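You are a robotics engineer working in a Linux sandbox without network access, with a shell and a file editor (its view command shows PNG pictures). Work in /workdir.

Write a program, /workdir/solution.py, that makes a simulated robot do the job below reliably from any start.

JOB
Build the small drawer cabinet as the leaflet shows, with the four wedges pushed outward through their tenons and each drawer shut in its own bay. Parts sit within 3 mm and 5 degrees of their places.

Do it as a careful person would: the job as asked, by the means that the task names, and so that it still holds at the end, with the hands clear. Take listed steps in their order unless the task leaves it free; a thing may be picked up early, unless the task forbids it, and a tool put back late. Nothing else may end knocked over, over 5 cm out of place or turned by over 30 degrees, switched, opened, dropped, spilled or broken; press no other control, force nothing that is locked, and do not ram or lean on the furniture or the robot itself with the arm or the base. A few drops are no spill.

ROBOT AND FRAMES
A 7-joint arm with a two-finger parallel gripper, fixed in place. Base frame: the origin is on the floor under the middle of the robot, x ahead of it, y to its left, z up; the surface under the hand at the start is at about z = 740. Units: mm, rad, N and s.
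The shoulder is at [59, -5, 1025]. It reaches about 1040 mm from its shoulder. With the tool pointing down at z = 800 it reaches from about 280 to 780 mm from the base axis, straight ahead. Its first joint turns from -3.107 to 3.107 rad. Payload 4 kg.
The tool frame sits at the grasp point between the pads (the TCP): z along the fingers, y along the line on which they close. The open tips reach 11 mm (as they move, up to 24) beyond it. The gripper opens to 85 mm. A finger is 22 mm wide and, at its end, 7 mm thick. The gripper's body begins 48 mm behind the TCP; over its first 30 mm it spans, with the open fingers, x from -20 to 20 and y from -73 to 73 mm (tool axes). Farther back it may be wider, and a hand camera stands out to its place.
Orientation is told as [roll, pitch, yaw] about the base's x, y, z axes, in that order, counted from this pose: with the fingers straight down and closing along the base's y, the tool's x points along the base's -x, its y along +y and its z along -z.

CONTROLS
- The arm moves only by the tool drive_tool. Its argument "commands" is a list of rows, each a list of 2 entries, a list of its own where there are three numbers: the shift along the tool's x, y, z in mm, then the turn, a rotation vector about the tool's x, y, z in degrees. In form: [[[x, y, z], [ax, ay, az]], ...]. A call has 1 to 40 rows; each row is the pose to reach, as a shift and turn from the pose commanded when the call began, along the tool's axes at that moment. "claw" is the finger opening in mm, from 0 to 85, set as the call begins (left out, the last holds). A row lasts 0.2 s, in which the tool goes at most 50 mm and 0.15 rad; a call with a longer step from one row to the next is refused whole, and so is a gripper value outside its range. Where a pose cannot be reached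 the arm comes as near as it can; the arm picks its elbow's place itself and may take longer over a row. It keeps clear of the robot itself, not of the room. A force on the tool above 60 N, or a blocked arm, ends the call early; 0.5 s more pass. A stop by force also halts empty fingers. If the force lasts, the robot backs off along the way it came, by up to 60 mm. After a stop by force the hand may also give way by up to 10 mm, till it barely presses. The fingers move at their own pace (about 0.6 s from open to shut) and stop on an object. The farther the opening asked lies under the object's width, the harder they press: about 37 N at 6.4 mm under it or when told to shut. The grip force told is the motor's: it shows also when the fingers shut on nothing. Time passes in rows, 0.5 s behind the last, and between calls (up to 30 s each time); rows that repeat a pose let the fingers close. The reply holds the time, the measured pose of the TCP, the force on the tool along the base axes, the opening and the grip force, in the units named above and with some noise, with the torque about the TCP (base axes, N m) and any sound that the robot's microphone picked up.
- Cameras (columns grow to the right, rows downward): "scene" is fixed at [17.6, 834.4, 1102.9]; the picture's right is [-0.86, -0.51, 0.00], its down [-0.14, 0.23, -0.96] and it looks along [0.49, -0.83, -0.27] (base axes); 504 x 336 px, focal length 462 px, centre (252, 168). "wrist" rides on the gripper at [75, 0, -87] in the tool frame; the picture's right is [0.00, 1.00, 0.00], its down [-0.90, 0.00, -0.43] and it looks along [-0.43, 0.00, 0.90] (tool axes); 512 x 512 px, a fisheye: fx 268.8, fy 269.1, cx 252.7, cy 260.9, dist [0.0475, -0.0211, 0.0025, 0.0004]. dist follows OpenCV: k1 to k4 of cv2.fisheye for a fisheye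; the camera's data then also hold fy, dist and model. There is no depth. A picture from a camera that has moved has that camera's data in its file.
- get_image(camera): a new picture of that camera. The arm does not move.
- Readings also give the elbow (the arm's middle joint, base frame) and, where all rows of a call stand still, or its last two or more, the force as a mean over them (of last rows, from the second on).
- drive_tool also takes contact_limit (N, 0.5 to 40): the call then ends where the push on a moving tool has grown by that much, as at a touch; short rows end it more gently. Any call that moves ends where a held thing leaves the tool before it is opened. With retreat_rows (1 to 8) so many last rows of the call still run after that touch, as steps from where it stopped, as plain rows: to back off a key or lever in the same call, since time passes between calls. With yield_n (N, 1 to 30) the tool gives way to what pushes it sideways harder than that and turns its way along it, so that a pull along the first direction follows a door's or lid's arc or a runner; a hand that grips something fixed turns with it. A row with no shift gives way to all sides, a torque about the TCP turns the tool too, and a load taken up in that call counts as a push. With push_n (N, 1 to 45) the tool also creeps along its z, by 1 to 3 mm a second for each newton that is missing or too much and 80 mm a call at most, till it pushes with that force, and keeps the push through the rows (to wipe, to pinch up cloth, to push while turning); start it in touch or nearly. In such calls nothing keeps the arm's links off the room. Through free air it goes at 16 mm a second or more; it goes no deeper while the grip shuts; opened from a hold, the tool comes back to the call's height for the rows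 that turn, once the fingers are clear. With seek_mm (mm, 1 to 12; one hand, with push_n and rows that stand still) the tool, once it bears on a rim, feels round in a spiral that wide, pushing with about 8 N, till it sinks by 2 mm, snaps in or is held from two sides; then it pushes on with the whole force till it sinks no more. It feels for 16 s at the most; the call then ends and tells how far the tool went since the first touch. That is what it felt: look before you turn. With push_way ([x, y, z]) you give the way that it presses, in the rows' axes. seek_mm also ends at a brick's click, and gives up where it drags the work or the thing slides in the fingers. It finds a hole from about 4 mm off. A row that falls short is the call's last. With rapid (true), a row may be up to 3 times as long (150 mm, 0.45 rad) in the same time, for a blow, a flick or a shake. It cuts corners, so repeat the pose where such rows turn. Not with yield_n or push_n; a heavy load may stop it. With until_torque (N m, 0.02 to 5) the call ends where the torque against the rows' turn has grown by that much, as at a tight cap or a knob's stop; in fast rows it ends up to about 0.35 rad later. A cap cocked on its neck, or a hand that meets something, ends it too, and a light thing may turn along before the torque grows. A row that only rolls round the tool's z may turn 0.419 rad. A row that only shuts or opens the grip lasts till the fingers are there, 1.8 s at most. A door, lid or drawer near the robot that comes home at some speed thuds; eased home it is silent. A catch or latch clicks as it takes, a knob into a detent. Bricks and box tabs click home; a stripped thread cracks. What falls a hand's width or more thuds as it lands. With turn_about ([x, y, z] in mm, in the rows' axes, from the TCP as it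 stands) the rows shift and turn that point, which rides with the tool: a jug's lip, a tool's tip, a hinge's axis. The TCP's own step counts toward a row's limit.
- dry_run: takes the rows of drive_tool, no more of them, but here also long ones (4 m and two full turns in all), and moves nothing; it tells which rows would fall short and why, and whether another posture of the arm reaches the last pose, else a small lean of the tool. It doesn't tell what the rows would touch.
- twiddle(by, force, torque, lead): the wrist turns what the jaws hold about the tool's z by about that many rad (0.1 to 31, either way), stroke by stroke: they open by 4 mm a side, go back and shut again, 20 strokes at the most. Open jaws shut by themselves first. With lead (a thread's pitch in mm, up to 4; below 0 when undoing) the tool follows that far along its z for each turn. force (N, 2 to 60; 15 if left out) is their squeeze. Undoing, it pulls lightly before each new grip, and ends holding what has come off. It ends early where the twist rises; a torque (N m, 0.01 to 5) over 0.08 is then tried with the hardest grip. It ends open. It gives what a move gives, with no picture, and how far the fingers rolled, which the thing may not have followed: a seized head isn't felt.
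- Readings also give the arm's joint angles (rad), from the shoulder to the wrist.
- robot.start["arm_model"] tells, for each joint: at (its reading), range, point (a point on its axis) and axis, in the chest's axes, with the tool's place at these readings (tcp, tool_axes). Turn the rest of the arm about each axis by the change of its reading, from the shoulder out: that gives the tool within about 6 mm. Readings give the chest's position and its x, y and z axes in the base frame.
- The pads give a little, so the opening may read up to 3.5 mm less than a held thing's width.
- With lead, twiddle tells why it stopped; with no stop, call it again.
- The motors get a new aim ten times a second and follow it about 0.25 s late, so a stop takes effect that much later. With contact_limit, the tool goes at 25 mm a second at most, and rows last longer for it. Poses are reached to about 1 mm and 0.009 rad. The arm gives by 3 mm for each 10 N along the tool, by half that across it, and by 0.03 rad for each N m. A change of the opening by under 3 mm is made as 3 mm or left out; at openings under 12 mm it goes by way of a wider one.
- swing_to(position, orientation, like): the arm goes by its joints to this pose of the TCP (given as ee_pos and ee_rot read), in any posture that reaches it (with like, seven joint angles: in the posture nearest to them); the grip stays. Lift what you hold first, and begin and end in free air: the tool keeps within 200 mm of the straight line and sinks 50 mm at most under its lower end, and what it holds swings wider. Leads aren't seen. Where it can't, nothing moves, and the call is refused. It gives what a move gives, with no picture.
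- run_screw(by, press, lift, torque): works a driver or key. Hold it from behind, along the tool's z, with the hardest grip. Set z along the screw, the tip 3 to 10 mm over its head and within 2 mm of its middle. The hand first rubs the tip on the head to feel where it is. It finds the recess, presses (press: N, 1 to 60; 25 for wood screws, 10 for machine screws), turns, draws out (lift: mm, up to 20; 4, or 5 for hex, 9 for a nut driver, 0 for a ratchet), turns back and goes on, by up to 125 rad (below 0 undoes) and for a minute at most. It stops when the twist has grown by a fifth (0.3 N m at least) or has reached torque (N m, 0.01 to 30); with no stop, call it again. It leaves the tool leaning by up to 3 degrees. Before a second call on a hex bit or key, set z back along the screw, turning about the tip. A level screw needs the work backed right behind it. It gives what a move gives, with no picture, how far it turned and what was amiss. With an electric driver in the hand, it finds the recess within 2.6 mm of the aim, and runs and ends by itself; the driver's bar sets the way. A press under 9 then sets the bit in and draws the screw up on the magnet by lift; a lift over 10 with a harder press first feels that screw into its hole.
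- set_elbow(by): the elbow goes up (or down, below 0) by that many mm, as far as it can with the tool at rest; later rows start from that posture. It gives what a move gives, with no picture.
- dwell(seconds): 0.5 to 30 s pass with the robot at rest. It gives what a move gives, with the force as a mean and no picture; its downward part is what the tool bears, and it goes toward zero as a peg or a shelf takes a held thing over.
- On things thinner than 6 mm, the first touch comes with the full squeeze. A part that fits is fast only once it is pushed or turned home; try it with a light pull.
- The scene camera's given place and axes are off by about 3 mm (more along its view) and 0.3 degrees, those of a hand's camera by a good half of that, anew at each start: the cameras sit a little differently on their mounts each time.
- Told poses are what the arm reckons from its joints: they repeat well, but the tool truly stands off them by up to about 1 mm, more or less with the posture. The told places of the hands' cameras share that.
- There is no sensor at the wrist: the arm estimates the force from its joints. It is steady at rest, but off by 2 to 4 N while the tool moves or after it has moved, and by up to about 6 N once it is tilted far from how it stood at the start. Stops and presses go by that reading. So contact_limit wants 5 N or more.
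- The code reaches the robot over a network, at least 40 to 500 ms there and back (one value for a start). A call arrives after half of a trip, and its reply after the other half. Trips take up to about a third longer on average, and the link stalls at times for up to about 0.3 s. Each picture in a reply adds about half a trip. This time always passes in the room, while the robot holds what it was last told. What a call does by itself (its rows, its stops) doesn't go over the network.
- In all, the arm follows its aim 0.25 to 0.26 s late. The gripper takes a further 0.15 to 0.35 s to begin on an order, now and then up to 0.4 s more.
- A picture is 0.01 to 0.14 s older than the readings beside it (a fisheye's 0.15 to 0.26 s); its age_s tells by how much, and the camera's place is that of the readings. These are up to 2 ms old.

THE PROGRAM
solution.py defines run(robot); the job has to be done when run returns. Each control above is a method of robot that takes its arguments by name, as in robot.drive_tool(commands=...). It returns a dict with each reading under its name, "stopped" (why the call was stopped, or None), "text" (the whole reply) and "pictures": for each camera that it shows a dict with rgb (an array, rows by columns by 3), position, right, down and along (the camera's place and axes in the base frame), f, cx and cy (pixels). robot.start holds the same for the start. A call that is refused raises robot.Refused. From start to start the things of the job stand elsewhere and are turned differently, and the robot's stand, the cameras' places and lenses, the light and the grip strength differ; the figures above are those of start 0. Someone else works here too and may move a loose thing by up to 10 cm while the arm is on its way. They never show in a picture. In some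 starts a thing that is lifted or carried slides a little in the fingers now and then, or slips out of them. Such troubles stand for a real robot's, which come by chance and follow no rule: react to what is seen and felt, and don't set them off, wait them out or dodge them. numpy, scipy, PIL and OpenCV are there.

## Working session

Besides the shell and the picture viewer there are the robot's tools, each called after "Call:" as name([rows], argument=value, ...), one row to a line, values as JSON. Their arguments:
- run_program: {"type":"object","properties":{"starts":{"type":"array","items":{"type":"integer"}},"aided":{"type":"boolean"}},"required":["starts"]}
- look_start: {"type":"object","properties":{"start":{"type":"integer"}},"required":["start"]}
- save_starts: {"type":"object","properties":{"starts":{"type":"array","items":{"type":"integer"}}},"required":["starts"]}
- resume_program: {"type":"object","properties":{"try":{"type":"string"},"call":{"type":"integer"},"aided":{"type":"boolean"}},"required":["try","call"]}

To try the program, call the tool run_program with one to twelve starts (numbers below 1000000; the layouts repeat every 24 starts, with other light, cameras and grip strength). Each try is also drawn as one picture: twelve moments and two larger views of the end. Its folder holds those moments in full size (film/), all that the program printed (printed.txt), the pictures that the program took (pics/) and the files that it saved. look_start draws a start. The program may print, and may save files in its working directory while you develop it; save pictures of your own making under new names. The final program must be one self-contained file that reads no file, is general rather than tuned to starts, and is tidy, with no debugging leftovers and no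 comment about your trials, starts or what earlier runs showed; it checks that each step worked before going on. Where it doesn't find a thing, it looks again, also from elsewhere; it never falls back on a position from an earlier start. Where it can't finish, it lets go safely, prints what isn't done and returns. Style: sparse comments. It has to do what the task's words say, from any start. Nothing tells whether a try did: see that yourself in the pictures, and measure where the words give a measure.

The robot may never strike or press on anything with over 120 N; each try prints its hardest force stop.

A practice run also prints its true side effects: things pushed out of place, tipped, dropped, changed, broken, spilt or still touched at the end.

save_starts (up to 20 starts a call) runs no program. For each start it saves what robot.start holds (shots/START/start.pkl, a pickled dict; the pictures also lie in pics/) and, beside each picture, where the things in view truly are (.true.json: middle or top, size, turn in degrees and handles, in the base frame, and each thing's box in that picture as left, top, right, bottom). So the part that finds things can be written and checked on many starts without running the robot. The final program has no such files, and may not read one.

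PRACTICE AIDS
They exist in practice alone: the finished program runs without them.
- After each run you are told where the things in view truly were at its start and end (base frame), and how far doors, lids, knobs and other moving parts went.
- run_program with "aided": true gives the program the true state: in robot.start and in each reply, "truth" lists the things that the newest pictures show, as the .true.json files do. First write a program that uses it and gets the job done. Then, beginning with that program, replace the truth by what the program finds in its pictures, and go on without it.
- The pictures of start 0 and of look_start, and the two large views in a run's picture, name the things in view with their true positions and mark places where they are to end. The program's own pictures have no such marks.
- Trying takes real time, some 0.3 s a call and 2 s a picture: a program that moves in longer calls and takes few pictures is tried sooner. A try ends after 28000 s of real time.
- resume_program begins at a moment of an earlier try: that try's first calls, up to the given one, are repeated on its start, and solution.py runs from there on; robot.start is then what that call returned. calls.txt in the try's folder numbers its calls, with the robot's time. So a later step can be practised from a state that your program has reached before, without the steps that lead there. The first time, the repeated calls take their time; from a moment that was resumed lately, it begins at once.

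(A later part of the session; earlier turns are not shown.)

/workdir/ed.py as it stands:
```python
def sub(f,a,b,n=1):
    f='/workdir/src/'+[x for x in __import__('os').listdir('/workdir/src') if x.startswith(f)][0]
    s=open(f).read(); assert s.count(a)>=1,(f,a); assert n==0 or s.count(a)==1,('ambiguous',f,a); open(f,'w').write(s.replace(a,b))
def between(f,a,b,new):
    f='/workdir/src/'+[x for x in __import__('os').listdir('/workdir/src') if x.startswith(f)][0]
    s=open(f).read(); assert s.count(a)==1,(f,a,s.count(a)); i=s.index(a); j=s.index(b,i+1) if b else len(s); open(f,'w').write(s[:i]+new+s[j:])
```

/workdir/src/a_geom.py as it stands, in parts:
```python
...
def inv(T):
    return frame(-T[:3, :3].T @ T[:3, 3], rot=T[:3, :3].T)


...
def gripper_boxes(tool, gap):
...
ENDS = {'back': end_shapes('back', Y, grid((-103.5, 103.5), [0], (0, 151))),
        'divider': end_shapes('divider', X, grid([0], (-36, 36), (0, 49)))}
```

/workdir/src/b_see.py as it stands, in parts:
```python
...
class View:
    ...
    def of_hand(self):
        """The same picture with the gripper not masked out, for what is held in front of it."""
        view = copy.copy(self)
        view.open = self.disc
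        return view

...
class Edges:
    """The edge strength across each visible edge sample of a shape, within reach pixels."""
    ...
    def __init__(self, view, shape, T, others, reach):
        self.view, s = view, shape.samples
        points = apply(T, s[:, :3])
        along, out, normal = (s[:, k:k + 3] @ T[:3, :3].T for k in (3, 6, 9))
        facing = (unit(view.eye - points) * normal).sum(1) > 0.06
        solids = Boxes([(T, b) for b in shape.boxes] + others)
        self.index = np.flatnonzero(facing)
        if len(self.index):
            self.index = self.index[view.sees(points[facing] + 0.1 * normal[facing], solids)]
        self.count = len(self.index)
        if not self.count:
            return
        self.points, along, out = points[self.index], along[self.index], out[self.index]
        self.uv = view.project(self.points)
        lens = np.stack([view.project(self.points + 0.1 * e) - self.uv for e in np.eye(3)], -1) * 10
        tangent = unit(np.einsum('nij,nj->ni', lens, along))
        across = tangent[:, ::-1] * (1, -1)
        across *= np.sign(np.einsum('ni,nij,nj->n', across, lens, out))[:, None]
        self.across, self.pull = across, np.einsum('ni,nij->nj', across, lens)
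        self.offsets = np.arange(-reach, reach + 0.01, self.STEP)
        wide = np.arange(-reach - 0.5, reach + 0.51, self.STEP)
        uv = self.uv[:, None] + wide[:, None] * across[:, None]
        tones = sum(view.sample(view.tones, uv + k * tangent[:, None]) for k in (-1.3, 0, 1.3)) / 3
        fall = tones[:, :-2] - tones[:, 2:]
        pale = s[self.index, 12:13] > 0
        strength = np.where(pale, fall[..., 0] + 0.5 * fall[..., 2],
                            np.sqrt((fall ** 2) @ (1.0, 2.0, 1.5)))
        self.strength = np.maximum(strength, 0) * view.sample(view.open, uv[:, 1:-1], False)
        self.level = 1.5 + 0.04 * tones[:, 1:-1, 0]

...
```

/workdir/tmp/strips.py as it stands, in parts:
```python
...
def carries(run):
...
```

View /workdir/tmp/a.png

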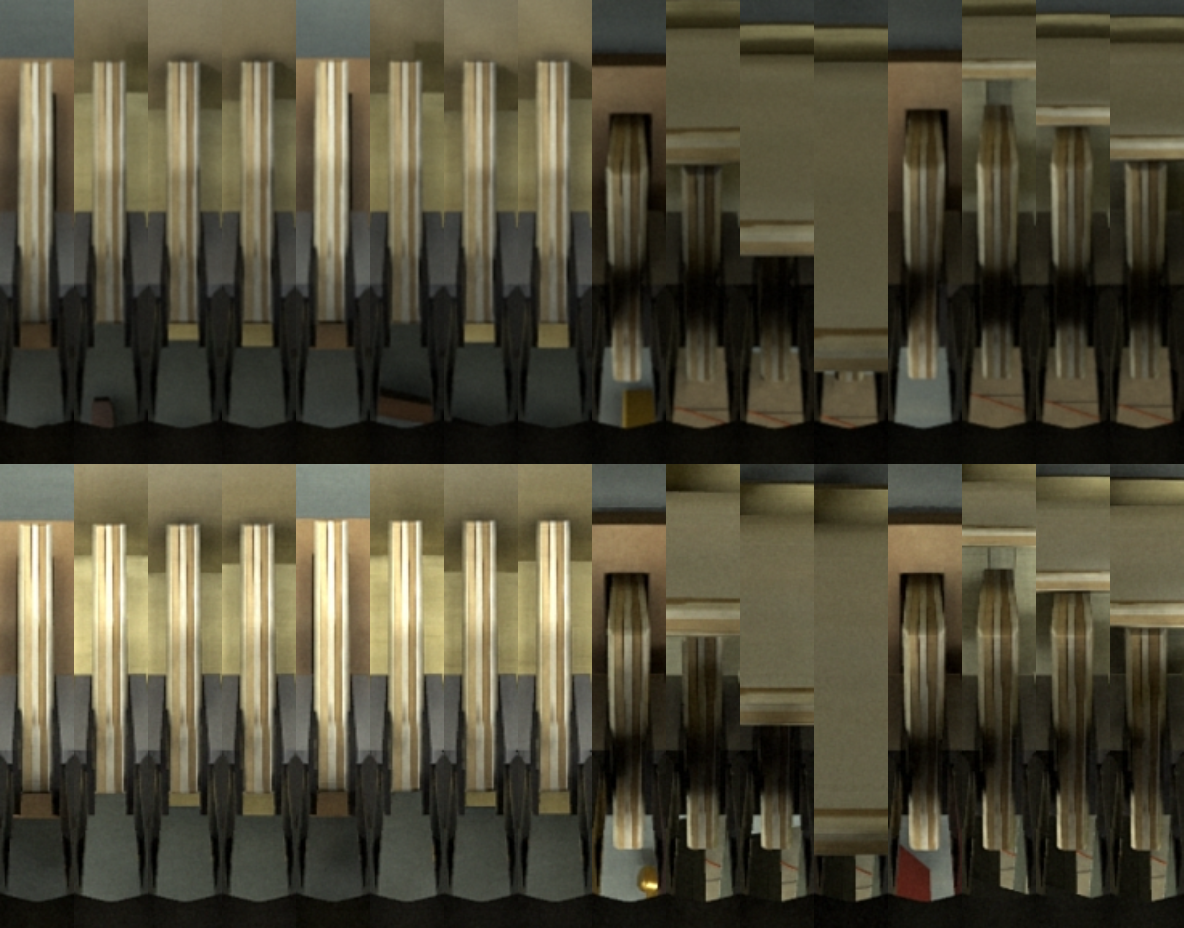

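```bash
cd /workdir && cat > tmp/e3.py <<'E'
from ed import *
sub('b',"""        fall = tones[:, :-2] - tones[:, 2:]
""","""        fall = tones[:, :-2] - tones[:, 2:]
        self.grain = fall[..., 0].std(0) / tones[..., 0].mean()
""")
E
./r tmp/e3.py; cat > tmp/ends.py <<'E'
from tmp.strips import *
for run in sys.argv[1:]:
    for c in carries(run):
        o=[]
        for v in c['views'][:5]:
            cover=gripper_boxes(v.tool,v.gap); T=v.tool@inv(c['g'].T); s=[]
            for k,end in enumerate(ENDS[c['kind']]):
                e=Edges(v.of_hand(),end,T,cover,16)
                if e.count>3: s.append('%d:%.1f(%.0f/%.0f)'%(k,e.offsets[e.grain.argmax()],1000*e.grain.max(),1000*e.grain[np.abs(e.offsets-e.offsets[e.grain.argmax()])>4].max()))
            o.append(' '.join(s))
        print(c['name'][:7],' | '.join(o))
E
./r tmp/ends.py 018_start1 018_start5 018_start9
```

```text
back 0:16.0(11/10) 1:-4.5(14/9) | 0:-5.5(17/15) 1:-4.5(11/9) | 0:1.0(16/11) 1:-5.5(15/12) | 0:16.0(12/9) 1:-4.5(13/13) | 0:16.0(4/3) 1:-7.5(29/25)
bottom  1:-2.5(38/21) 3:0.5(55/13) | 1:-2.0(53/16) 3:0.5(46/10) | 1:-2.5(37/9) 3:0.5(52/8) | 1:-2.5(31/13) 3:0.5(51/9)
bottom  1:-4.0(58/16) 3:-0.5(47/7) | 1:-2.0(63/15) 3:0.5(41/10) | 1:-2.5(50/10) 3:0.0(49/9) | 1:-2.0(47/11) 3:0.5(46/8)
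lower d 1:-1.0(41/30) 2:-9.0(15/14) 3:15.5(29/23) | 1:-1.0(58/12) 2:14.0(9/8) 3:-6.5(35/34) | 1:-1.0(38/19) 2:11.0(8/8) 3:10.5(12/8) | 1:-1.0(46/35) 2:-16.0(7/6) 3:3.5(9/9)
upper d 1:-2.0(43/12) 2:16.0(12/12) 3:-1.5(20/17) | 1:12.0(59/42) 2:-2.0(62/15) 3:-0.5(22/21) | 1:16.0(46/40) 2:6.0(18/17) 3:-2.5(21/18) | 1:-3.0(38/18) 2:-13.0(12/9) 3:-7.5(58/23)
back 0:-0.5(13/10) 1:0.0(37/32) | 0:-13.5(19/12) 1:0.0(43/22) | 0:-1.5(18/9) 1:0.5(36/20) | 0:4.0(15/9) 1:0.5(30/21) | 0:14.5(10/7) 1:1.0(72/64)
bottom  1:-2.5(33/23) 3:2.5(45/6) | 1:-0.5(32/11) 3:3.5(50/16) | 1:-0.5(46/20) 3:2.5(48/12) | 1:-0.5(35/15) 3:2.5(49/10)
bottom  1:-11.5(30/28) 3:0.0(46/10) | 1:-3.5(35/20) 3:0.0(39/13) | 1:-3.0(37/26) 3:0.0(42/11) | 1:-4.0(26/21) 3:0.5(44/12)
lower d 1:-0.5(48/11) 2:-10.0(16/16) 3:-4.5(17/17) | 1:-0.5(125/40) 2:-5.5(15/9) 3:2.5(43/19) | 1:-1.0(99/28) 2:16.0(11/10) 3:9.5(11/10) | 1:3.0(78/28) 2:3.0(10/10) 3:-11.5(13/11)
upper d 1:0.5(49/47) 2:3.0(15/10) 3:3.5(33/15) | 1:-0.5(192/55) 2:0.5(66/49) 3:5.5(16/15) | 1:-0.5(118/34) 2:15.0(23/14) 3:0.5(19/15) | 1:-0.5(112/30) 2:-10.5(10/9) 3:-2.5(47/21)
back 0:0.5(11/9) 1:-1.0(12/9) | 0:-0.5(31/22) 1:-1.0(13/12) | 0:1.5(9/7) 1:-1.0(13/11) | 0:9.5(9/8) 1:-5.0(10/9) | 0:0.5(13/7) 1:-6.0(6/5)
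back 0:0.5(11/7) 1:16.0(13/10) | 0:1.0(8/6) 1:1.0(11/9) | 0:14.5(8/6) 1:2.0(11/9) | 0:14.5(8/8) 1:1.5(11/7) | 0:-12.5(4/3) 1:8.0(31/29)
back 0:-1.0(11/9) 1:14.0(16/13) | 0:-0.5(13/8) 1:14.0(13/12) | 0:-1.0(9/6) 1:-2.0(13/10)
back 0:0.0(12/10) 1:-3.0(14/9) | 0:0.5(12/11) 1:-3.0(15/11) | 0:-11.5(14/12) 1:-2.0(11/10) | 0:-12.5(12/9) 1:-3.0(12/11) | 0:-7.0(4/4) 1:15.0(32/19)
back 0:-1.5(13/4) 1:11.0(13/13) | 0:-1.5(11/9) 1:12.0(13/13) | 0:-9.5(21/13) 1:12.0(12/11) | 0:-12.5(12/9) 1:13.0(14/10) | 0:-12.5(4/3) 1:14.0(26/24)
```

```bash
cd /workdir && wc -l src/* && cat src/a_geom.py
```

```text
  346 src/a_geom.py
  218 src/b_see.py
  131 src/c_find.py
  243 src/d_arm.py
  287 src/e_plan.py
  320 src/f_hand.py
  259 src/g_job.py
 1804 total
"""Builds the small drawer cabinet: plinth, sides, back, dividers, shelves, top, wedges, drawers."""
import copy
import functools
import itertools
from collections import namedtuple

import cv2
import numpy as np
from scipy.ndimage import gaussian_filter1d
from scipy.spatial.transform import Rotation

TABLE = 740.0
X, Y, Z = np.eye(3)
DOWN = np.diag([1.0, -1.0, -1.0])
READ_ZERO = np.diag([-1.0, 1.0, -1.0])
UPPER_ARM, FOREARM = 420.8, 314.4


# ---------------------------------------------------------------- geometry

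def spin(vector):
    return Rotation.from_rotvec(vector).as_matrix()


def frame(pos=(0, 0, 0), yaw=0.0, rot=None):
    T = np.eye(4)
    T[:3, :3] = spin(Z * np.radians(yaw)) if rot is None else rot
    T[:3, 3] = pos
    return T


def inv(T):
    return frame(-T[:3, :3].T @ T[:3, 3], rot=T[:3, :3].T)


def apply(T, points):
    return np.asarray(points, float) @ T[:3, :3].T + T[:3, 3]


def shifted(T, shift):
    return frame(T[:3, 3] + shift, rot=T[:3, :3])


def nudged(T, step, pivot=(0, 0, 0)):
    """T moved by a shift and a rotation vector along its own axes, about a point of its own."""
    R = spin(step[3:6])
    return T @ frame(np.add(step[:3], pivot) - R @ pivot, rot=R)


def yaw_of(T):
    return np.degrees(np.arctan2(T[1, 0], T[0, 0]))


def level(T, ground):
    """T set level, at the height of another pose."""
    return frame((*T[:2, 3], ground[2, 3]), yaw_of(T))


def lean_of(T):
    return np.degrees(np.arccos(np.clip(T[2, 2], -1, 1)))


def apart(A, B, point=(0, 0, 0)):
    turn = Rotation.from_matrix(A[:3, :3].T @ B[:3, :3]).magnitude()
    return np.linalg.norm(apply(A, point) - apply(B, point)), np.degrees(turn)


def unit(v):
    return v / (np.linalg.norm(v, axis=-1, keepdims=True) + 1e-12)


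def wrap(a):
    return (a + np.pi) % (2 * np.pi) - np.pi


def grid(*axes):
    return np.stack(np.meshgrid(*axes, indexing='ij'), -1).reshape(-1, len(axes)).astype(float)


def span(lo, hi, step):
    return np.linspace(lo, hi, int(np.ceil((hi - lo) / step - 1e-6)) + 1)


class Boxes:
    """Oriented boxes, each given as (frame, (x0, x1, y0, y1, z0, z1))."""

    def __init__(self, items):
        limits = np.array([b for _, b in items], float).reshape(-1, 3, 2)
        frames = np.array([T for T, _ in items]).reshape(-1, 4, 4)
        self.axes = frames[:, :3, :3]
        self.half = (limits[:, :, 1] - limits[:, :, 0]) / 2
        self.mid = np.einsum('nij,nj->ni', self.axes, limits.mean(2)) + frames[:, :3, 3]

    def local(self, points, pick=slice(None)):
        return (points[None] - self.mid[pick, None]) @ self.axes[pick]

    def distance(self, points, pick=slice(None)):
        q = np.abs(self.local(points, pick)) - self.half[pick, None]
        return np.sqrt((np.maximum(q, 0) ** 2).sum(-1)) + np.minimum(q.max(-1), 0)

    def clearance(self, balls, enough=30.0):
        """The smallest gap to balls given as rows of x, y, z, radius."""
        best = enough
        for chunk in np.array_split(balls, max(1, len(balls) // 300)):
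            mid = chunk[:, :3].mean(0)
            reach = (np.linalg.norm(chunk[:, :3] - mid, axis=1) + chunk[:, 3]).max()
            pick = self.distance(mid[None])[:, 0] < reach + best
            if pick.any():
                best = min(best, (self.distance(chunk[:, :3], pick) - chunk[:, 3]).min())
        return best

    def hide(self, eye, points, grow=-0.25):
        """Which points can't be seen from the eye."""
        if not len(self.mid) or not len(points):
            return np.zeros(len(points), bool)
        origin = self.local(eye[None])
        way = self.local(points) - origin + 1e-9
        half = self.half[:, None] + grow
        a, b = (-half - origin) / way, (half - origin) / way
        enter, leave = np.minimum(a, b).max(-1), np.maximum(a, b).min(-1)
        return ((enter < leave) & (enter < 1) & (leave > 0)).any(0)


# ---------------------------------------------------------------- the gripper

def finger_joints(gap):
    """In the tool's y, z: the pivots and ends of one finger's links, and how far its tip reaches."""
    a = np.arcsin((gap / 2 - 5.5) / 57)
    pivot, crank = np.array([12.7, -77.5]), np.array([30.6, -84.0])
    knuckle = pivot + 57 * np.array([np.sin(a), np.cos(a)])
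    outer = crank + 32.5 * np.array([np.cos(0.5 - a), np.sin(0.5 - a)])
    return pivot, knuckle, knuckle + (19.5, -5), outer, crank, knuckle[1] + 45


def tip_reach(gap):
    return finger_joints(gap)[-1]


def finger_links(gap):
    """Bars of one finger: two ends in y, z, half the thickness and half the width."""
    pivot, knuckle, heel, outer, crank, tip = finger_joints(gap)
    face = gap / 2
    return [((face + 3.25, tip - 3.25), (face + 3.25, tip - 34), 3.25, 11),
            ((face + 9.5, tip - 10), (face + 9.5, tip - 42), 3.5, 7.5),
            (knuckle, pivot, 6.5, 19), (knuckle, heel, 6.5, 14), (heel, outer, 7, 14), (outer, crank, 8, 8)]


def gripper_boxes(tool, gap):
    boxes = [(tool, (-20, 20, -22, 22, -85, -50)), (tool, (-20, 20, -40, 40, -110, -74))]
    for (a, b, r, width), side in itertools.product(finger_links(min(gap, 85)), (-1, 1)):
        y, z = np.subtract(b, a) * (side, 1)
        bar = frame((0, side * a[0], a[1]), rot=spin(X * np.arctan2(z, y)))
        boxes.append((tool @ bar, (-width, width, -r, np.hypot(y, z) + r, -r, r)))
    return boxes


@functools.lru_cache(None)
def gripper_balls(gap):
    balls = []
    for a, b, r, width in finger_links(gap):
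        steps = span(0, 1, 1.7 * r / np.linalg.norm(np.subtract(b, a)))
        for t, x in grid(steps, span(r - width, width - r, 1.9 * r)):
            y, z = np.add(a, t * np.subtract(b, a))
            balls += [(x, y, z, r), (x, -y, z, r)]
    balls += [(x, y, -62, 11) for x in (-8, 8) for y in (-12, 0, 12)]
    balls += [(0, y, -85, 20) for y in (-23, 0, 23)]
    balls += [(26 * np.cos(a), 26 * np.sin(a), -115, 14) for a in np.arange(10) * np.pi / 5]
    balls += [(0, 0, -z, 42) for z in range(140, 330, 25)]
    balls += [(-45, y, -z, 12) for y in (-9, 9) for z in (94, 107, 120)]
    balls += [(x, y, z, 10) for x, z in ((74, -102), (87, -97), (80, -114), (93, -109)) for y in (-6, 6)]
    balls += [(55, 0, -120, 11)] + [(x, y, -150, 21) for x in (52, 80) for y in (-27, 0, 27)]
    return np.array(balls, float)


# ---------------------------------------------------------------- the parts

class Shape:
    """Solid boxes and sampled edges. A pale edge is brighter on its face's side."""

    def __init__(self, *boxes, step=4.0):
        self.boxes, self.step, self.samples = list(boxes), step, np.zeros((0, 13))
        self.limits = np.array(boxes, float).reshape(-1, 3, 2)
        self.lo, self.hi = self.limits[:, :, 0].min(0), self.limits[:, :, 1].max(0)
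        self.middle = (self.lo + self.hi) / 2

    def edge(self, a, b, normal, pale=False):
        """Seen from outside, the face lies to the left of the way from a to b."""
        a, b = np.array(a, float), np.array(b, float)
        length = np.linalg.norm(b - a)
        count = max(4, round(length / self.step))
        along = unit(b - a)
        rest = np.r_[along, np.cross(along, normal), normal, pale]
        ends = min(1.5, length / 4) / length
        rows = [np.r_[a + t * (b - a), rest] for t in np.linspace(ends, 1 - ends, count)]
        self.samples = np.vstack([self.samples, rows])

    def face(self, points, normal, pale=False, hole=False, skip=()):
        points = np.array(points, float)
        following = np.roll(points, -1, 0)
        forward = (np.cross(points, following).sum(0) @ normal > 0) != hole
        for k, (a, b) in enumerate(zip(points, following)):
            if k not in skip:
                self.edge(*((a, b) if forward else (b, a)), normal, pale)

    def flat(self, x0, x1, y0, y1, z, **how):
        self.face([(x0, y0, z), (x1, y0, z), (x1, y1, z), (x0, y1, z)], Z, **how)

    def prism(self, profile, x0, x1, skip=()):
        """A profile in y, z, given anticlockwise, drawn out along x."""
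        for x, normal in ((x0, -X), (x1, X)):
            self.face([(x, *p) for p in profile], normal, skip=skip)
        for k, (a, b) in enumerate(zip(profile, profile[1:] + profile[:1])):
            if k not in skip:
                normal = unit(np.array([0.0, b[1] - a[1], a[0] - b[0]]))
                self.face([(x0, *a), (x1, *a), (x1, *b), (x0, *b)], normal)

    def block(self, x0, x1, y0, y1, z0, z1, skip=()):
        self.prism([(y0, z0), (y1, z0), (y1, z1), (y0, z1)], x0, x1, skip)

    @functools.lru_cache(None)
    def balls(self):
        balls = []
        for limits in self.limits:
            r = min(6.0, np.ptp(limits, axis=1).min() / 2)
            centres = grid(*[span(lo + r, hi - r, 16) for lo, hi in limits])
            balls.append(np.c_[centres, np.full(len(centres), r)])
        return np.vstack(balls)


def joined(pieces):
    """One shape from pieces given as (shape, frame), turned by right angles only."""
    s = Shape(*[np.sort(apply(T, np.reshape(box, (3, 2)).T), 0).T.ravel() for shape, T in pieces for box in shape.boxes])
    for shape, T in pieces:
        rows = shape.samples.copy()
        rows[:, :12] = (rows[:, :12].reshape(-1, 3) @ T[:3, :3].T).reshape(-1, 12)
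        rows[:, :3] += T[:3, 3]
        s.samples = np.vstack([s.samples, rows])
    return s


def plinth_shape():
    s = Shape((-125, 125, -55, 55, 0, 24))
    s.flat(-125, 125, -55, 55, 24, pale=True)
    for k in (-1, 1):
        s.flat(105 * k - 6.4, 105 * k + 6.4, -25.4, 25.4, 24, pale=True, hole=True)
        s.flat(34.5 * k - 4.9, 34.5 * k + 4.9, -38.9, 33.9, 24, pale=True, hole=True)
    return s


def side_shape(inward):
    """The origin lies between the shoulders; the grooved face looks along inward times x."""
    s = Shape((-6, 6, -45, 45, 0, 151.2), (-6, 6, -25, 25, -14, 0),
              (-6, 6, -33, -7, 151.2, 186), (-6, 6, 7, 33, 151.2, 186), step=5)
    half = [(25, -12), (25, 0), (45, 0), (45, 151.2), (33, 151.2), (33, 184), (7, 184), (7, 151.2)]
    s.prism(half + [(-y, z) for y, z in half[::-1]], -6, 6, skip=(5, 9, 15))
    for x, y in grid((-6, 6), (-20, 20)):
        s.face([(x, y - 5.4, 162.2), (x, y + 5.4, 162.2), (x, y + 5.4, 176), (x, y - 5.4, 176)], X * x / 6, hole=True)
    for y0, y1, z0, z1 in ((-45, 33.6, 41.6, 51.4), (-45, 33.6, 96.6, 106.4), (33.6, 40.4, 0, 151.2)):
        corners = [(6 * inward, y, z) for y, z in ((y0, z0), (y1, z0), (y1, z1), (y0, z1))]
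        s.face(corners, X * inward, hole=True, skip=(1, 3) if z0 else (0, 2))
    return s


def back_shape():
    s = Shape((-103.5, 103.5, -3, 3, 0, 151), step=6)
    s.block(-103.5, 103.5, -3, 3, 0.7, 150.6)
    return s


def divider_shape():
    s = Shape((-4.5, 4.5, -36, 36, 0, 49), step=3)
    s.block(-4.5, 4.5, -36, 36, 0.7, 48.3)
    return s


def shelf_shape():
    s = Shape((-103.5, 103.5, -39, 39, 0, 9), (-96, 96, -39, -33, 9, 23))
    for k in (-1, 1):
        corners = [(k * x, y, 9) for x, y in ((4.9, -33), (4.9, 33), (103.5, 33), (103.5, -39))]
        s.face(corners, Z, pale=True, skip=(1, 3))
        s.face([(k * x, y, 7.5) for x, y in ((7, 39), (100, 39), (100, 0))], Z, pale=True, skip=(1, 2))
    s.flat(-96, 96, -39, -33, 23)
    s.face([(-96, -39, 9), (96, -39, 9), (96, -39, 23), (-96, -39, 23)], -Y, skip=(0, 2))
    s.face([(-96, -33, 9), (96, -33, 9), (96, -33, 23), (-96, -33, 23)], Y, skip=(2,))
    s.edge((-103.5, -39, 0), (103.5, -39, 0), -Y)
    return s


def top_shape():
    s = Shape((-125, 125, -55, 55, 0, 12), (-33, 33, -6, 6, 12, 44), (-22, 22, -6, 6, 44, 58))
    s.flat(-125, 125, -55, 55, 12, pale=True)
    for x, y in grid((-105, 105), (-20, 20)):
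        s.flat(x - 6.4, x + 6.4, y - 13.4, y + 13.4, 12, pale=True, hole=True)
    return s


def wedge_shape():
    """The tip points along y."""
    s = Shape((-5, 5, -24, -8, 0, 14), (-5, 5, -8, 8, 0, 11.7), (-5, 5, 8, 24, 0, 8.5), step=2.5)
    s.face([(-5, 20, 9.6), (-5, -24, 16), (5, -24, 16), (5, 20, 9.6)], unit(np.array([0, 7, 48])), skip=(3,))
    s.face([(-5, -24, 0), (5, -24, 0), (5, -24, 16), (-5, -24, 16)], -Y, skip=(2,))
    s.edge((4, 24, 9), (-4, 24, 9), Z)
    s.edge((4, 24, 0.7), (-4, 24, 0.7), Y)
    for k in (-1, 1):
        s.face([(5 * k, y, z) for y, z in ((-24, 0), (20, 0), (20, 9.6), (-24, 16))], X * k, skip=(1, 2))
    return s


def drawer_shape():
    s = Shape((-29, -25, -39, 38, 0, 40), (25, 29, -39, 38, 0, 40), (-29, 29, -39, -33, 0, 40),
              (-28, 28, 35, 39, 0, 39), (-29, 29, -39, 38, 0, 4), (-6, 6, -55, -39, 11, 23), step=3)
    s.face([(-29, 35, 40), (-29, -39, 40), (29, -39, 40), (29, 35, 40)], Z, skip=(3,))
    s.flat(-25, 25, -33, 35, 40, hole=True)
    s.edge((27, 39, 38.6), (-27, 39, 38.6), Z)
    for k in (-1, 1):
        s.face([(29 * k, y, z) for y, z in ((-39, 0), (37, 0), (37, 40), (-39, 40))], X * k, skip=(2,))
    s.face([(x, -39, z) for x, z in ((-29, 0), (29, 0), (29, 40), (-29, 40))], -Y, skip=(2,))
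    return s


def stand_shape(length, width):
    s = Shape((-length / 2, length / 2, -width / 2, width / 2, 0, 24), step=6)
    s.flat(-length / 2, length / 2, -width / 2, width / 2, 24)
    return s


def end_shapes(kind, axis, corners):
    """The edges across a board's thickness, each as a shape of its own."""
    ends = []
    for corner in corners:
        end, half = Shape(*SHAPES[kind].boxes, step=0.6), axis * (SHAPES[kind].hi @ axis - 1)
        end.edge(corner - half, corner + half, Z if corner[2] else unit(corner))
        ends.append(end)
    return ends


DRAWERS = ('blue drawer', 'red drawer', 'yellow drawer')
SHAPES = {'plinth': plinth_shape(), 'left side': side_shape(1), 'right side': side_shape(-1), 'back': back_shape(),
          'divider': divider_shape(), 'shelf': shelf_shape(), 'top': top_shape(), 'wedge': wedge_shape(),
          'rack': stand_shape(280, 104), 'holder': stand_shape(140, 40), **dict.fromkeys(DRAWERS, drawer_shape())}
STANDS = [('rack', frame()), ('holder', frame((295, 73, 0)))]
RACKED = [('left side', frame((-117, 0, 24))), ('right side', frame((-67, 0, 24))), ('back', frame((295, 73, 6))),
          *[('divider', frame((x, 0, 10))) for x in (-15, 29, 73, 117)]]
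SHAPES['kit'] = joined([(SHAPES[kind], T) for kind, T in STANDS + RACKED])
ENDS = {'back': end_shapes('back', Y, grid((-103.5, 103.5), [0], (0, 151))),
        'divider': end_shapes('divider', X, grid([0], (-36, 36), (0, 49)))}
```

```bash
cd /workdir && cat src/b_see.py
```

```text
# ---------------------------------------------------------------- pictures

HAND_EYE = frame((75, 0, -86.9), rot=spin(-Y * np.arctan2(0.43, 0.9)) @ spin(Z * np.pi / 2))


def camera_pose(picture):
    axes = np.array([picture[k] for k in ('right', 'down', 'along')], float).T
    return frame(picture['position'], rot=Rotation.from_matrix(axes).as_matrix())


class View:
    """A picture of the hand camera. mount corrects the camera's told place."""

    def __init__(self, picture, hand_eye, gap, mount):
        self.lens = picture['f'], picture['fy'], picture['cx'], picture['cy'], np.asarray(picture['dist'])
        self.told = camera_pose(picture)
        self.tool, self.gap, self.mount = self.told @ inv(hand_eye), gap, mount
        self.rgb = np.asarray(picture['rgb'], np.float32)
        r, g, b = cv2.split(cv2.GaussianBlur(self.rgb, (0, 0), 0.6))
        self.tones = cv2.merge([(r + g + b) / 3, r - g, (r + g) / 2 - b])
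        r, g, b = (np.log(cv2.GaussianBlur(c, (0, 0), 0.6) + 4) for c in (r, g, b))
        self.hues = cv2.merge([g, r - g, g - b])
        self.disc = np.zeros(self.rgb.shape[:2], np.uint8)
        cv2.circle(self.disc, (round(self.lens[2]), round(self.lens[3])), 289, 1, -1)
        self.disc[:6], self.disc[-6:], self.disc[:, :6], self.disc[:, -6:] = 0, 0, 0, 0
        hand = np.array([apply(T, grid(*np.reshape(box, (3, 2)))) for T, box in gripper_boxes(self.tool, gap)])
        self.open = self.disc & cv2.erode(self.paint(np.ones_like(self.disc), hand), np.ones((7, 7), np.uint8))

    @property
    def camera(self):
        return self.told @ self.mount

    @property
    def eye(self):
        return self.camera[:3, 3]

    def project(self, points):
        fx, fy, cx, cy, k = self.lens
        c = apply(inv(self.camera), points)
        r = np.hypot(c[..., 0], c[..., 1]) + 1e-9
        t = np.minimum(np.arctan2(r, c[..., 2]), 1.5)
        t2 = t * t
        scale = t * (1 + t2 * (k[0] + t2 * (k[1] + t2 * (k[2] + t2 * k[3])))) / r
        return np.stack([cx + fx * scale * c[..., 0], cy + fy * scale * c[..., 1]], -1)

    def paint(self, mask, solids):
        """Clears the mask where the solids show, each given by eight corners."""
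        solids = solids[(apply(inv(self.camera), solids)[..., 2] > 0).any(1)]
        for uv in self.project((solids[:, :, None] + solids[:, None]).reshape(-1, 64, 3) / 2):
            cv2.fillConvexPoly(mask, cv2.convexHull(uv.round().astype(np.int32)), 0)
        return mask

    def of_hand(self):
        """The same picture with the gripper not masked out, for what is held in front of it."""
        view = copy.copy(self)
        view.open = self.disc
        return view

    def beside(self, boxes):
        """The pixels that show none of the boxes."""
        solids = []
        for T, box in boxes:
            cuts = [span(lo - 1.5, hi + 1.5, 80) for lo, hi in np.reshape(box, (3, 2))]
            solids += [apply(T, grid(*piece)) for piece in itertools.product(*[zip(c, c[1:]) for c in cuts])]
        return self.paint(self.open.copy(), np.reshape(solids, (-1, 8, 3)))

    def sample(self, image, uv, smooth=True):
        flat = np.asarray(uv, np.float32).reshape(-1, 2)
        padded = np.vstack([flat, np.zeros((-len(flat) % 512, 2), np.float32)]).reshape(-1, 512, 2)
        out = cv2.remap(image, padded, None, cv2.INTER_LINEAR if smooth else cv2.INTER_NEAREST)
        return out.reshape(-1, *image.shape[2:])[:len(flat)].reshape(*uv.shape[:-1], *image.shape[2:])

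    def sees(self, points, solids):
        seen = self.sample(self.open, self.project(points), False) > 0
        seen[seen] = ~solids.hide(self.eye, points[seen])
        return seen


class Edges:
    """The edge strength across each visible edge sample of a shape, within reach pixels."""
    STEP = 0.5

    def __init__(self, view, shape, T, others, reach):
        self.view, s = view, shape.samples
        points = apply(T, s[:, :3])
        along, out, normal = (s[:, k:k + 3] @ T[:3, :3].T for k in (3, 6, 9))
        facing = (unit(view.eye - points) * normal).sum(1) > 0.06
        solids = Boxes([(T, b) for b in shape.boxes] + others)
        self.index = np.flatnonzero(facing)
        if len(self.index):
            self.index = self.index[view.sees(points[facing] + 0.1 * normal[facing], solids)]
        self.count = len(self.index)
        if not self.count:
            return
        self.points, along, out = points[self.index], along[self.index], out[self.index]
        self.uv = view.project(self.points)
        lens = np.stack([view.project(self.points + 0.1 * e) - self.uv for e in np.eye(3)], -1) * 10
        tangent = unit(np.einsum('nij,nj->ni', lens, along))
        across = tangent[:, ::-1] * (1, -1)
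        across *= np.sign(np.einsum('ni,nij,nj->n', across, lens, out))[:, None]
        self.across, self.pull = across, np.einsum('ni,nij->nj', across, lens)
        self.offsets = np.arange(-reach, reach + 0.01, self.STEP)
        wide = np.arange(-reach - 0.5, reach + 0.51, self.STEP)
        uv = self.uv[:, None] + wide[:, None] * across[:, None]
        tones = sum(view.sample(view.tones, uv + k * tangent[:, None]) for k in (-1.3, 0, 1.3)) / 3
        fall = tones[:, :-2] - tones[:, 2:]
        self.grain = fall[..., 0].std(0) / tones[..., 0].mean()
        pale = s[self.index, 12:13] > 0
        strength = np.where(pale, fall[..., 0] + 0.5 * fall[..., 2],
                            np.sqrt((fall ** 2) @ (1.0, 2.0, 1.5)))
        self.strength = np.maximum(strength, 0) * view.sample(view.open, uv[:, 1:-1], False)
        self.level = 1.5 + 0.04 * tones[:, 1:-1, 0]

    def peaks(self):
        """For each offset: how much it counts as an edge, and the exact offset of that edge."""
        g = self.strength
        left, right = np.roll(g, 1, 1), np.roll(g, -1, 1)
        peak = (g >= left) & (g > right)
        peak[:, [0, -1]] = False
        exact = self.offsets + self.STEP * np.clip((right - left) / (2 * (2 * g - left - right) + 1e-6), -1, 1)
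        nearby = cv2.dilate(g.astype(np.float32), np.ones((1, 11), np.uint8))
        return peak * g ** 2 / (g ** 2 + self.level ** 2) * g / (nearby + 1e-6), exact

    def match(self, width):
        """The offset to the likeliest edge of each sample, and its weight."""
        worth, exact = self.peaks()
        worth = worth * np.exp(-0.5 * (exact / width) ** 2)
        best, rows = worth.argmax(1), np.arange(self.count)
        return exact[rows, best], worth[rows, best]

    def jacobian(self, T, pivot):
        arm = self.points - apply(T, pivot)
        return np.hstack([self.pull @ T[:3, :3], np.cross(arm, self.pull) @ T[:3, :3]])


def spread(x=0.0, y=0.0, z=0.0, rx=0.0, ry=0.0, rz=0.0):
    """How far a pose may be off along and about its own axes, in mm and degrees."""
    return np.r_[x, y, z, np.radians([rx, ry, rz])]


def edges_in(views, shape, T, others, reach):
    return [e for e in (Edges(v, shape, T, others, reach) for v in views) if e.count]


def search(views, shape, T, limits, others, pivot):
    """The best poses on a grid over the three loosest ways to move."""
    size = np.r_[1, 1, 1, np.full(3, np.linalg.norm(shape.hi - shape.lo) / 2)]
    loose = np.argsort(-limits * size)[:3]
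    found = edges_in(views, shape, T, others, 2)
    if not found:
        return []
    J = np.vstack([e.jacobian(T, pivot) for e in found])[:, loose]
    pixels = np.percentile(np.abs(J), 90, axis=0) * limits[loose]
    steps = grid(*[np.linspace(-1, 1, 2 * int(np.clip(np.ceil(p / 1.5), 1, 9)) + 1) for p in pixels])
    steps *= limits[loose]
    reach = int(np.clip(pixels.sum(), 4, 40))
    worth = np.vstack([e.peaks()[0] for e in edges_in(views, shape, T, others, reach)]).astype(np.float32)
    blur = max(2.0, pixels.max() / 5)
    worth = np.minimum(cv2.GaussianBlur(worth, (0, 1), blur) * blur * 2.5, 1)
    rows = np.arange(0, len(J), max(1, len(J) // 250))
    at = np.clip(np.rint((steps @ J[rows].T + reach) / Edges.STEP).astype(int), 0, worth.shape[1] - 1)
    score, poses = worth[rows, at].mean(1), []
    for _ in range(2):
        best = steps[score.argmax()]
        step = np.zeros(6)
        step[loose] = best
        poses.append(nudged(T, step, pivot))
        score[np.sqrt((((steps - best) @ J[rows].T) ** 2).mean(1)) < 3] = -1
    return poses


class Fit:
    """A shape's pose, refined until its edges lie on those in the pictures."""

    def __init__(self, views, shape, T, limits, others=(), pivot=None, coarse=True):
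        self.views, self.shape, self.others, self.limits = views, shape, list(others), limits
        self.pivot = shape.middle if pivot is None else np.array(pivot, float)
        self.prior = T
        starts = [T] + (search(views, shape, T, limits, self.others, self.pivot) if coarse else [])
        self.score, self.count, self.T, self.doubt = max((self.refine(s) for s in starts), key=lambda r: r[0])

    def refine(self, T):
        free = self.limits > 0
        stiff = 4 / self.limits[free] ** 2
        for width in (2.5, 1.8, 1.2, 0.9, 0.7):
            found = edges_in(self.views, self.shape, T, self.others, 6 if width > 1.5 else 4)
            if sum(e.count for e in found) < 8:
                return 0.0, 0, T, self.limits
            J = np.vstack([e.jacobian(T, self.pivot) for e in found])[:, free]
            offset, worth = np.hstack([e.match(width) for e in found])
            back = inv(T) @ self.prior
            home = np.r_[apply(back, self.pivot) - self.pivot, Rotation.from_matrix(back[:3, :3]).as_rotvec()]
            normal = J.T @ (J * worth[:, None]) + np.diag(stiff)
            step = np.zeros(6)
            step[free] = np.linalg.solve(normal, J.T @ (offset * worth) + stiff * home[free])
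            T = nudged(T, step, self.pivot)
        doubt = np.zeros(6)
        doubt[free] = np.sqrt(np.diag(np.linalg.inv(normal)))
        return worth.mean(), len(worth), T, doubt


def calibrate(views, shape, T, height_doubt, others):
    """Corrects the camera's mount, which the views share, from a flat part seen from several sides."""
    mount, total = views[0].mount, np.zeros(10)
    stiff = 1 / np.r_[50, 50, height_doubt, 1, 2, 2, 3, 0.004, 0.004, 0.004] ** 2
    for width in (7, 5, 4, 3, 2, 1.5, 1, 1, 0.8):
        found = edges_in(views, shape, T, others, 12 if width > 2 else 5)
        J = np.vstack([np.hstack([e.jacobian(T, shape.middle)[:, [0, 1, 2, 5]],
                                  -e.jacobian(e.view.camera, (0, 0, 0))]) for e in found])
        offset, worth = np.hstack([e.match(width) for e in found])
        weight = worth * 0.2
        step = np.linalg.solve(J.T @ (J * weight[:, None]) + np.diag(stiff), J.T @ (offset * weight) - stiff * total)
        total += step
        T = nudged(T, np.r_[step[:3], 0, 0, step[3]], shape.middle)
        mount[:] = nudged(mount, step[4:])
    return T, min(e.match(1.0)[1].mean() for e in found)
```

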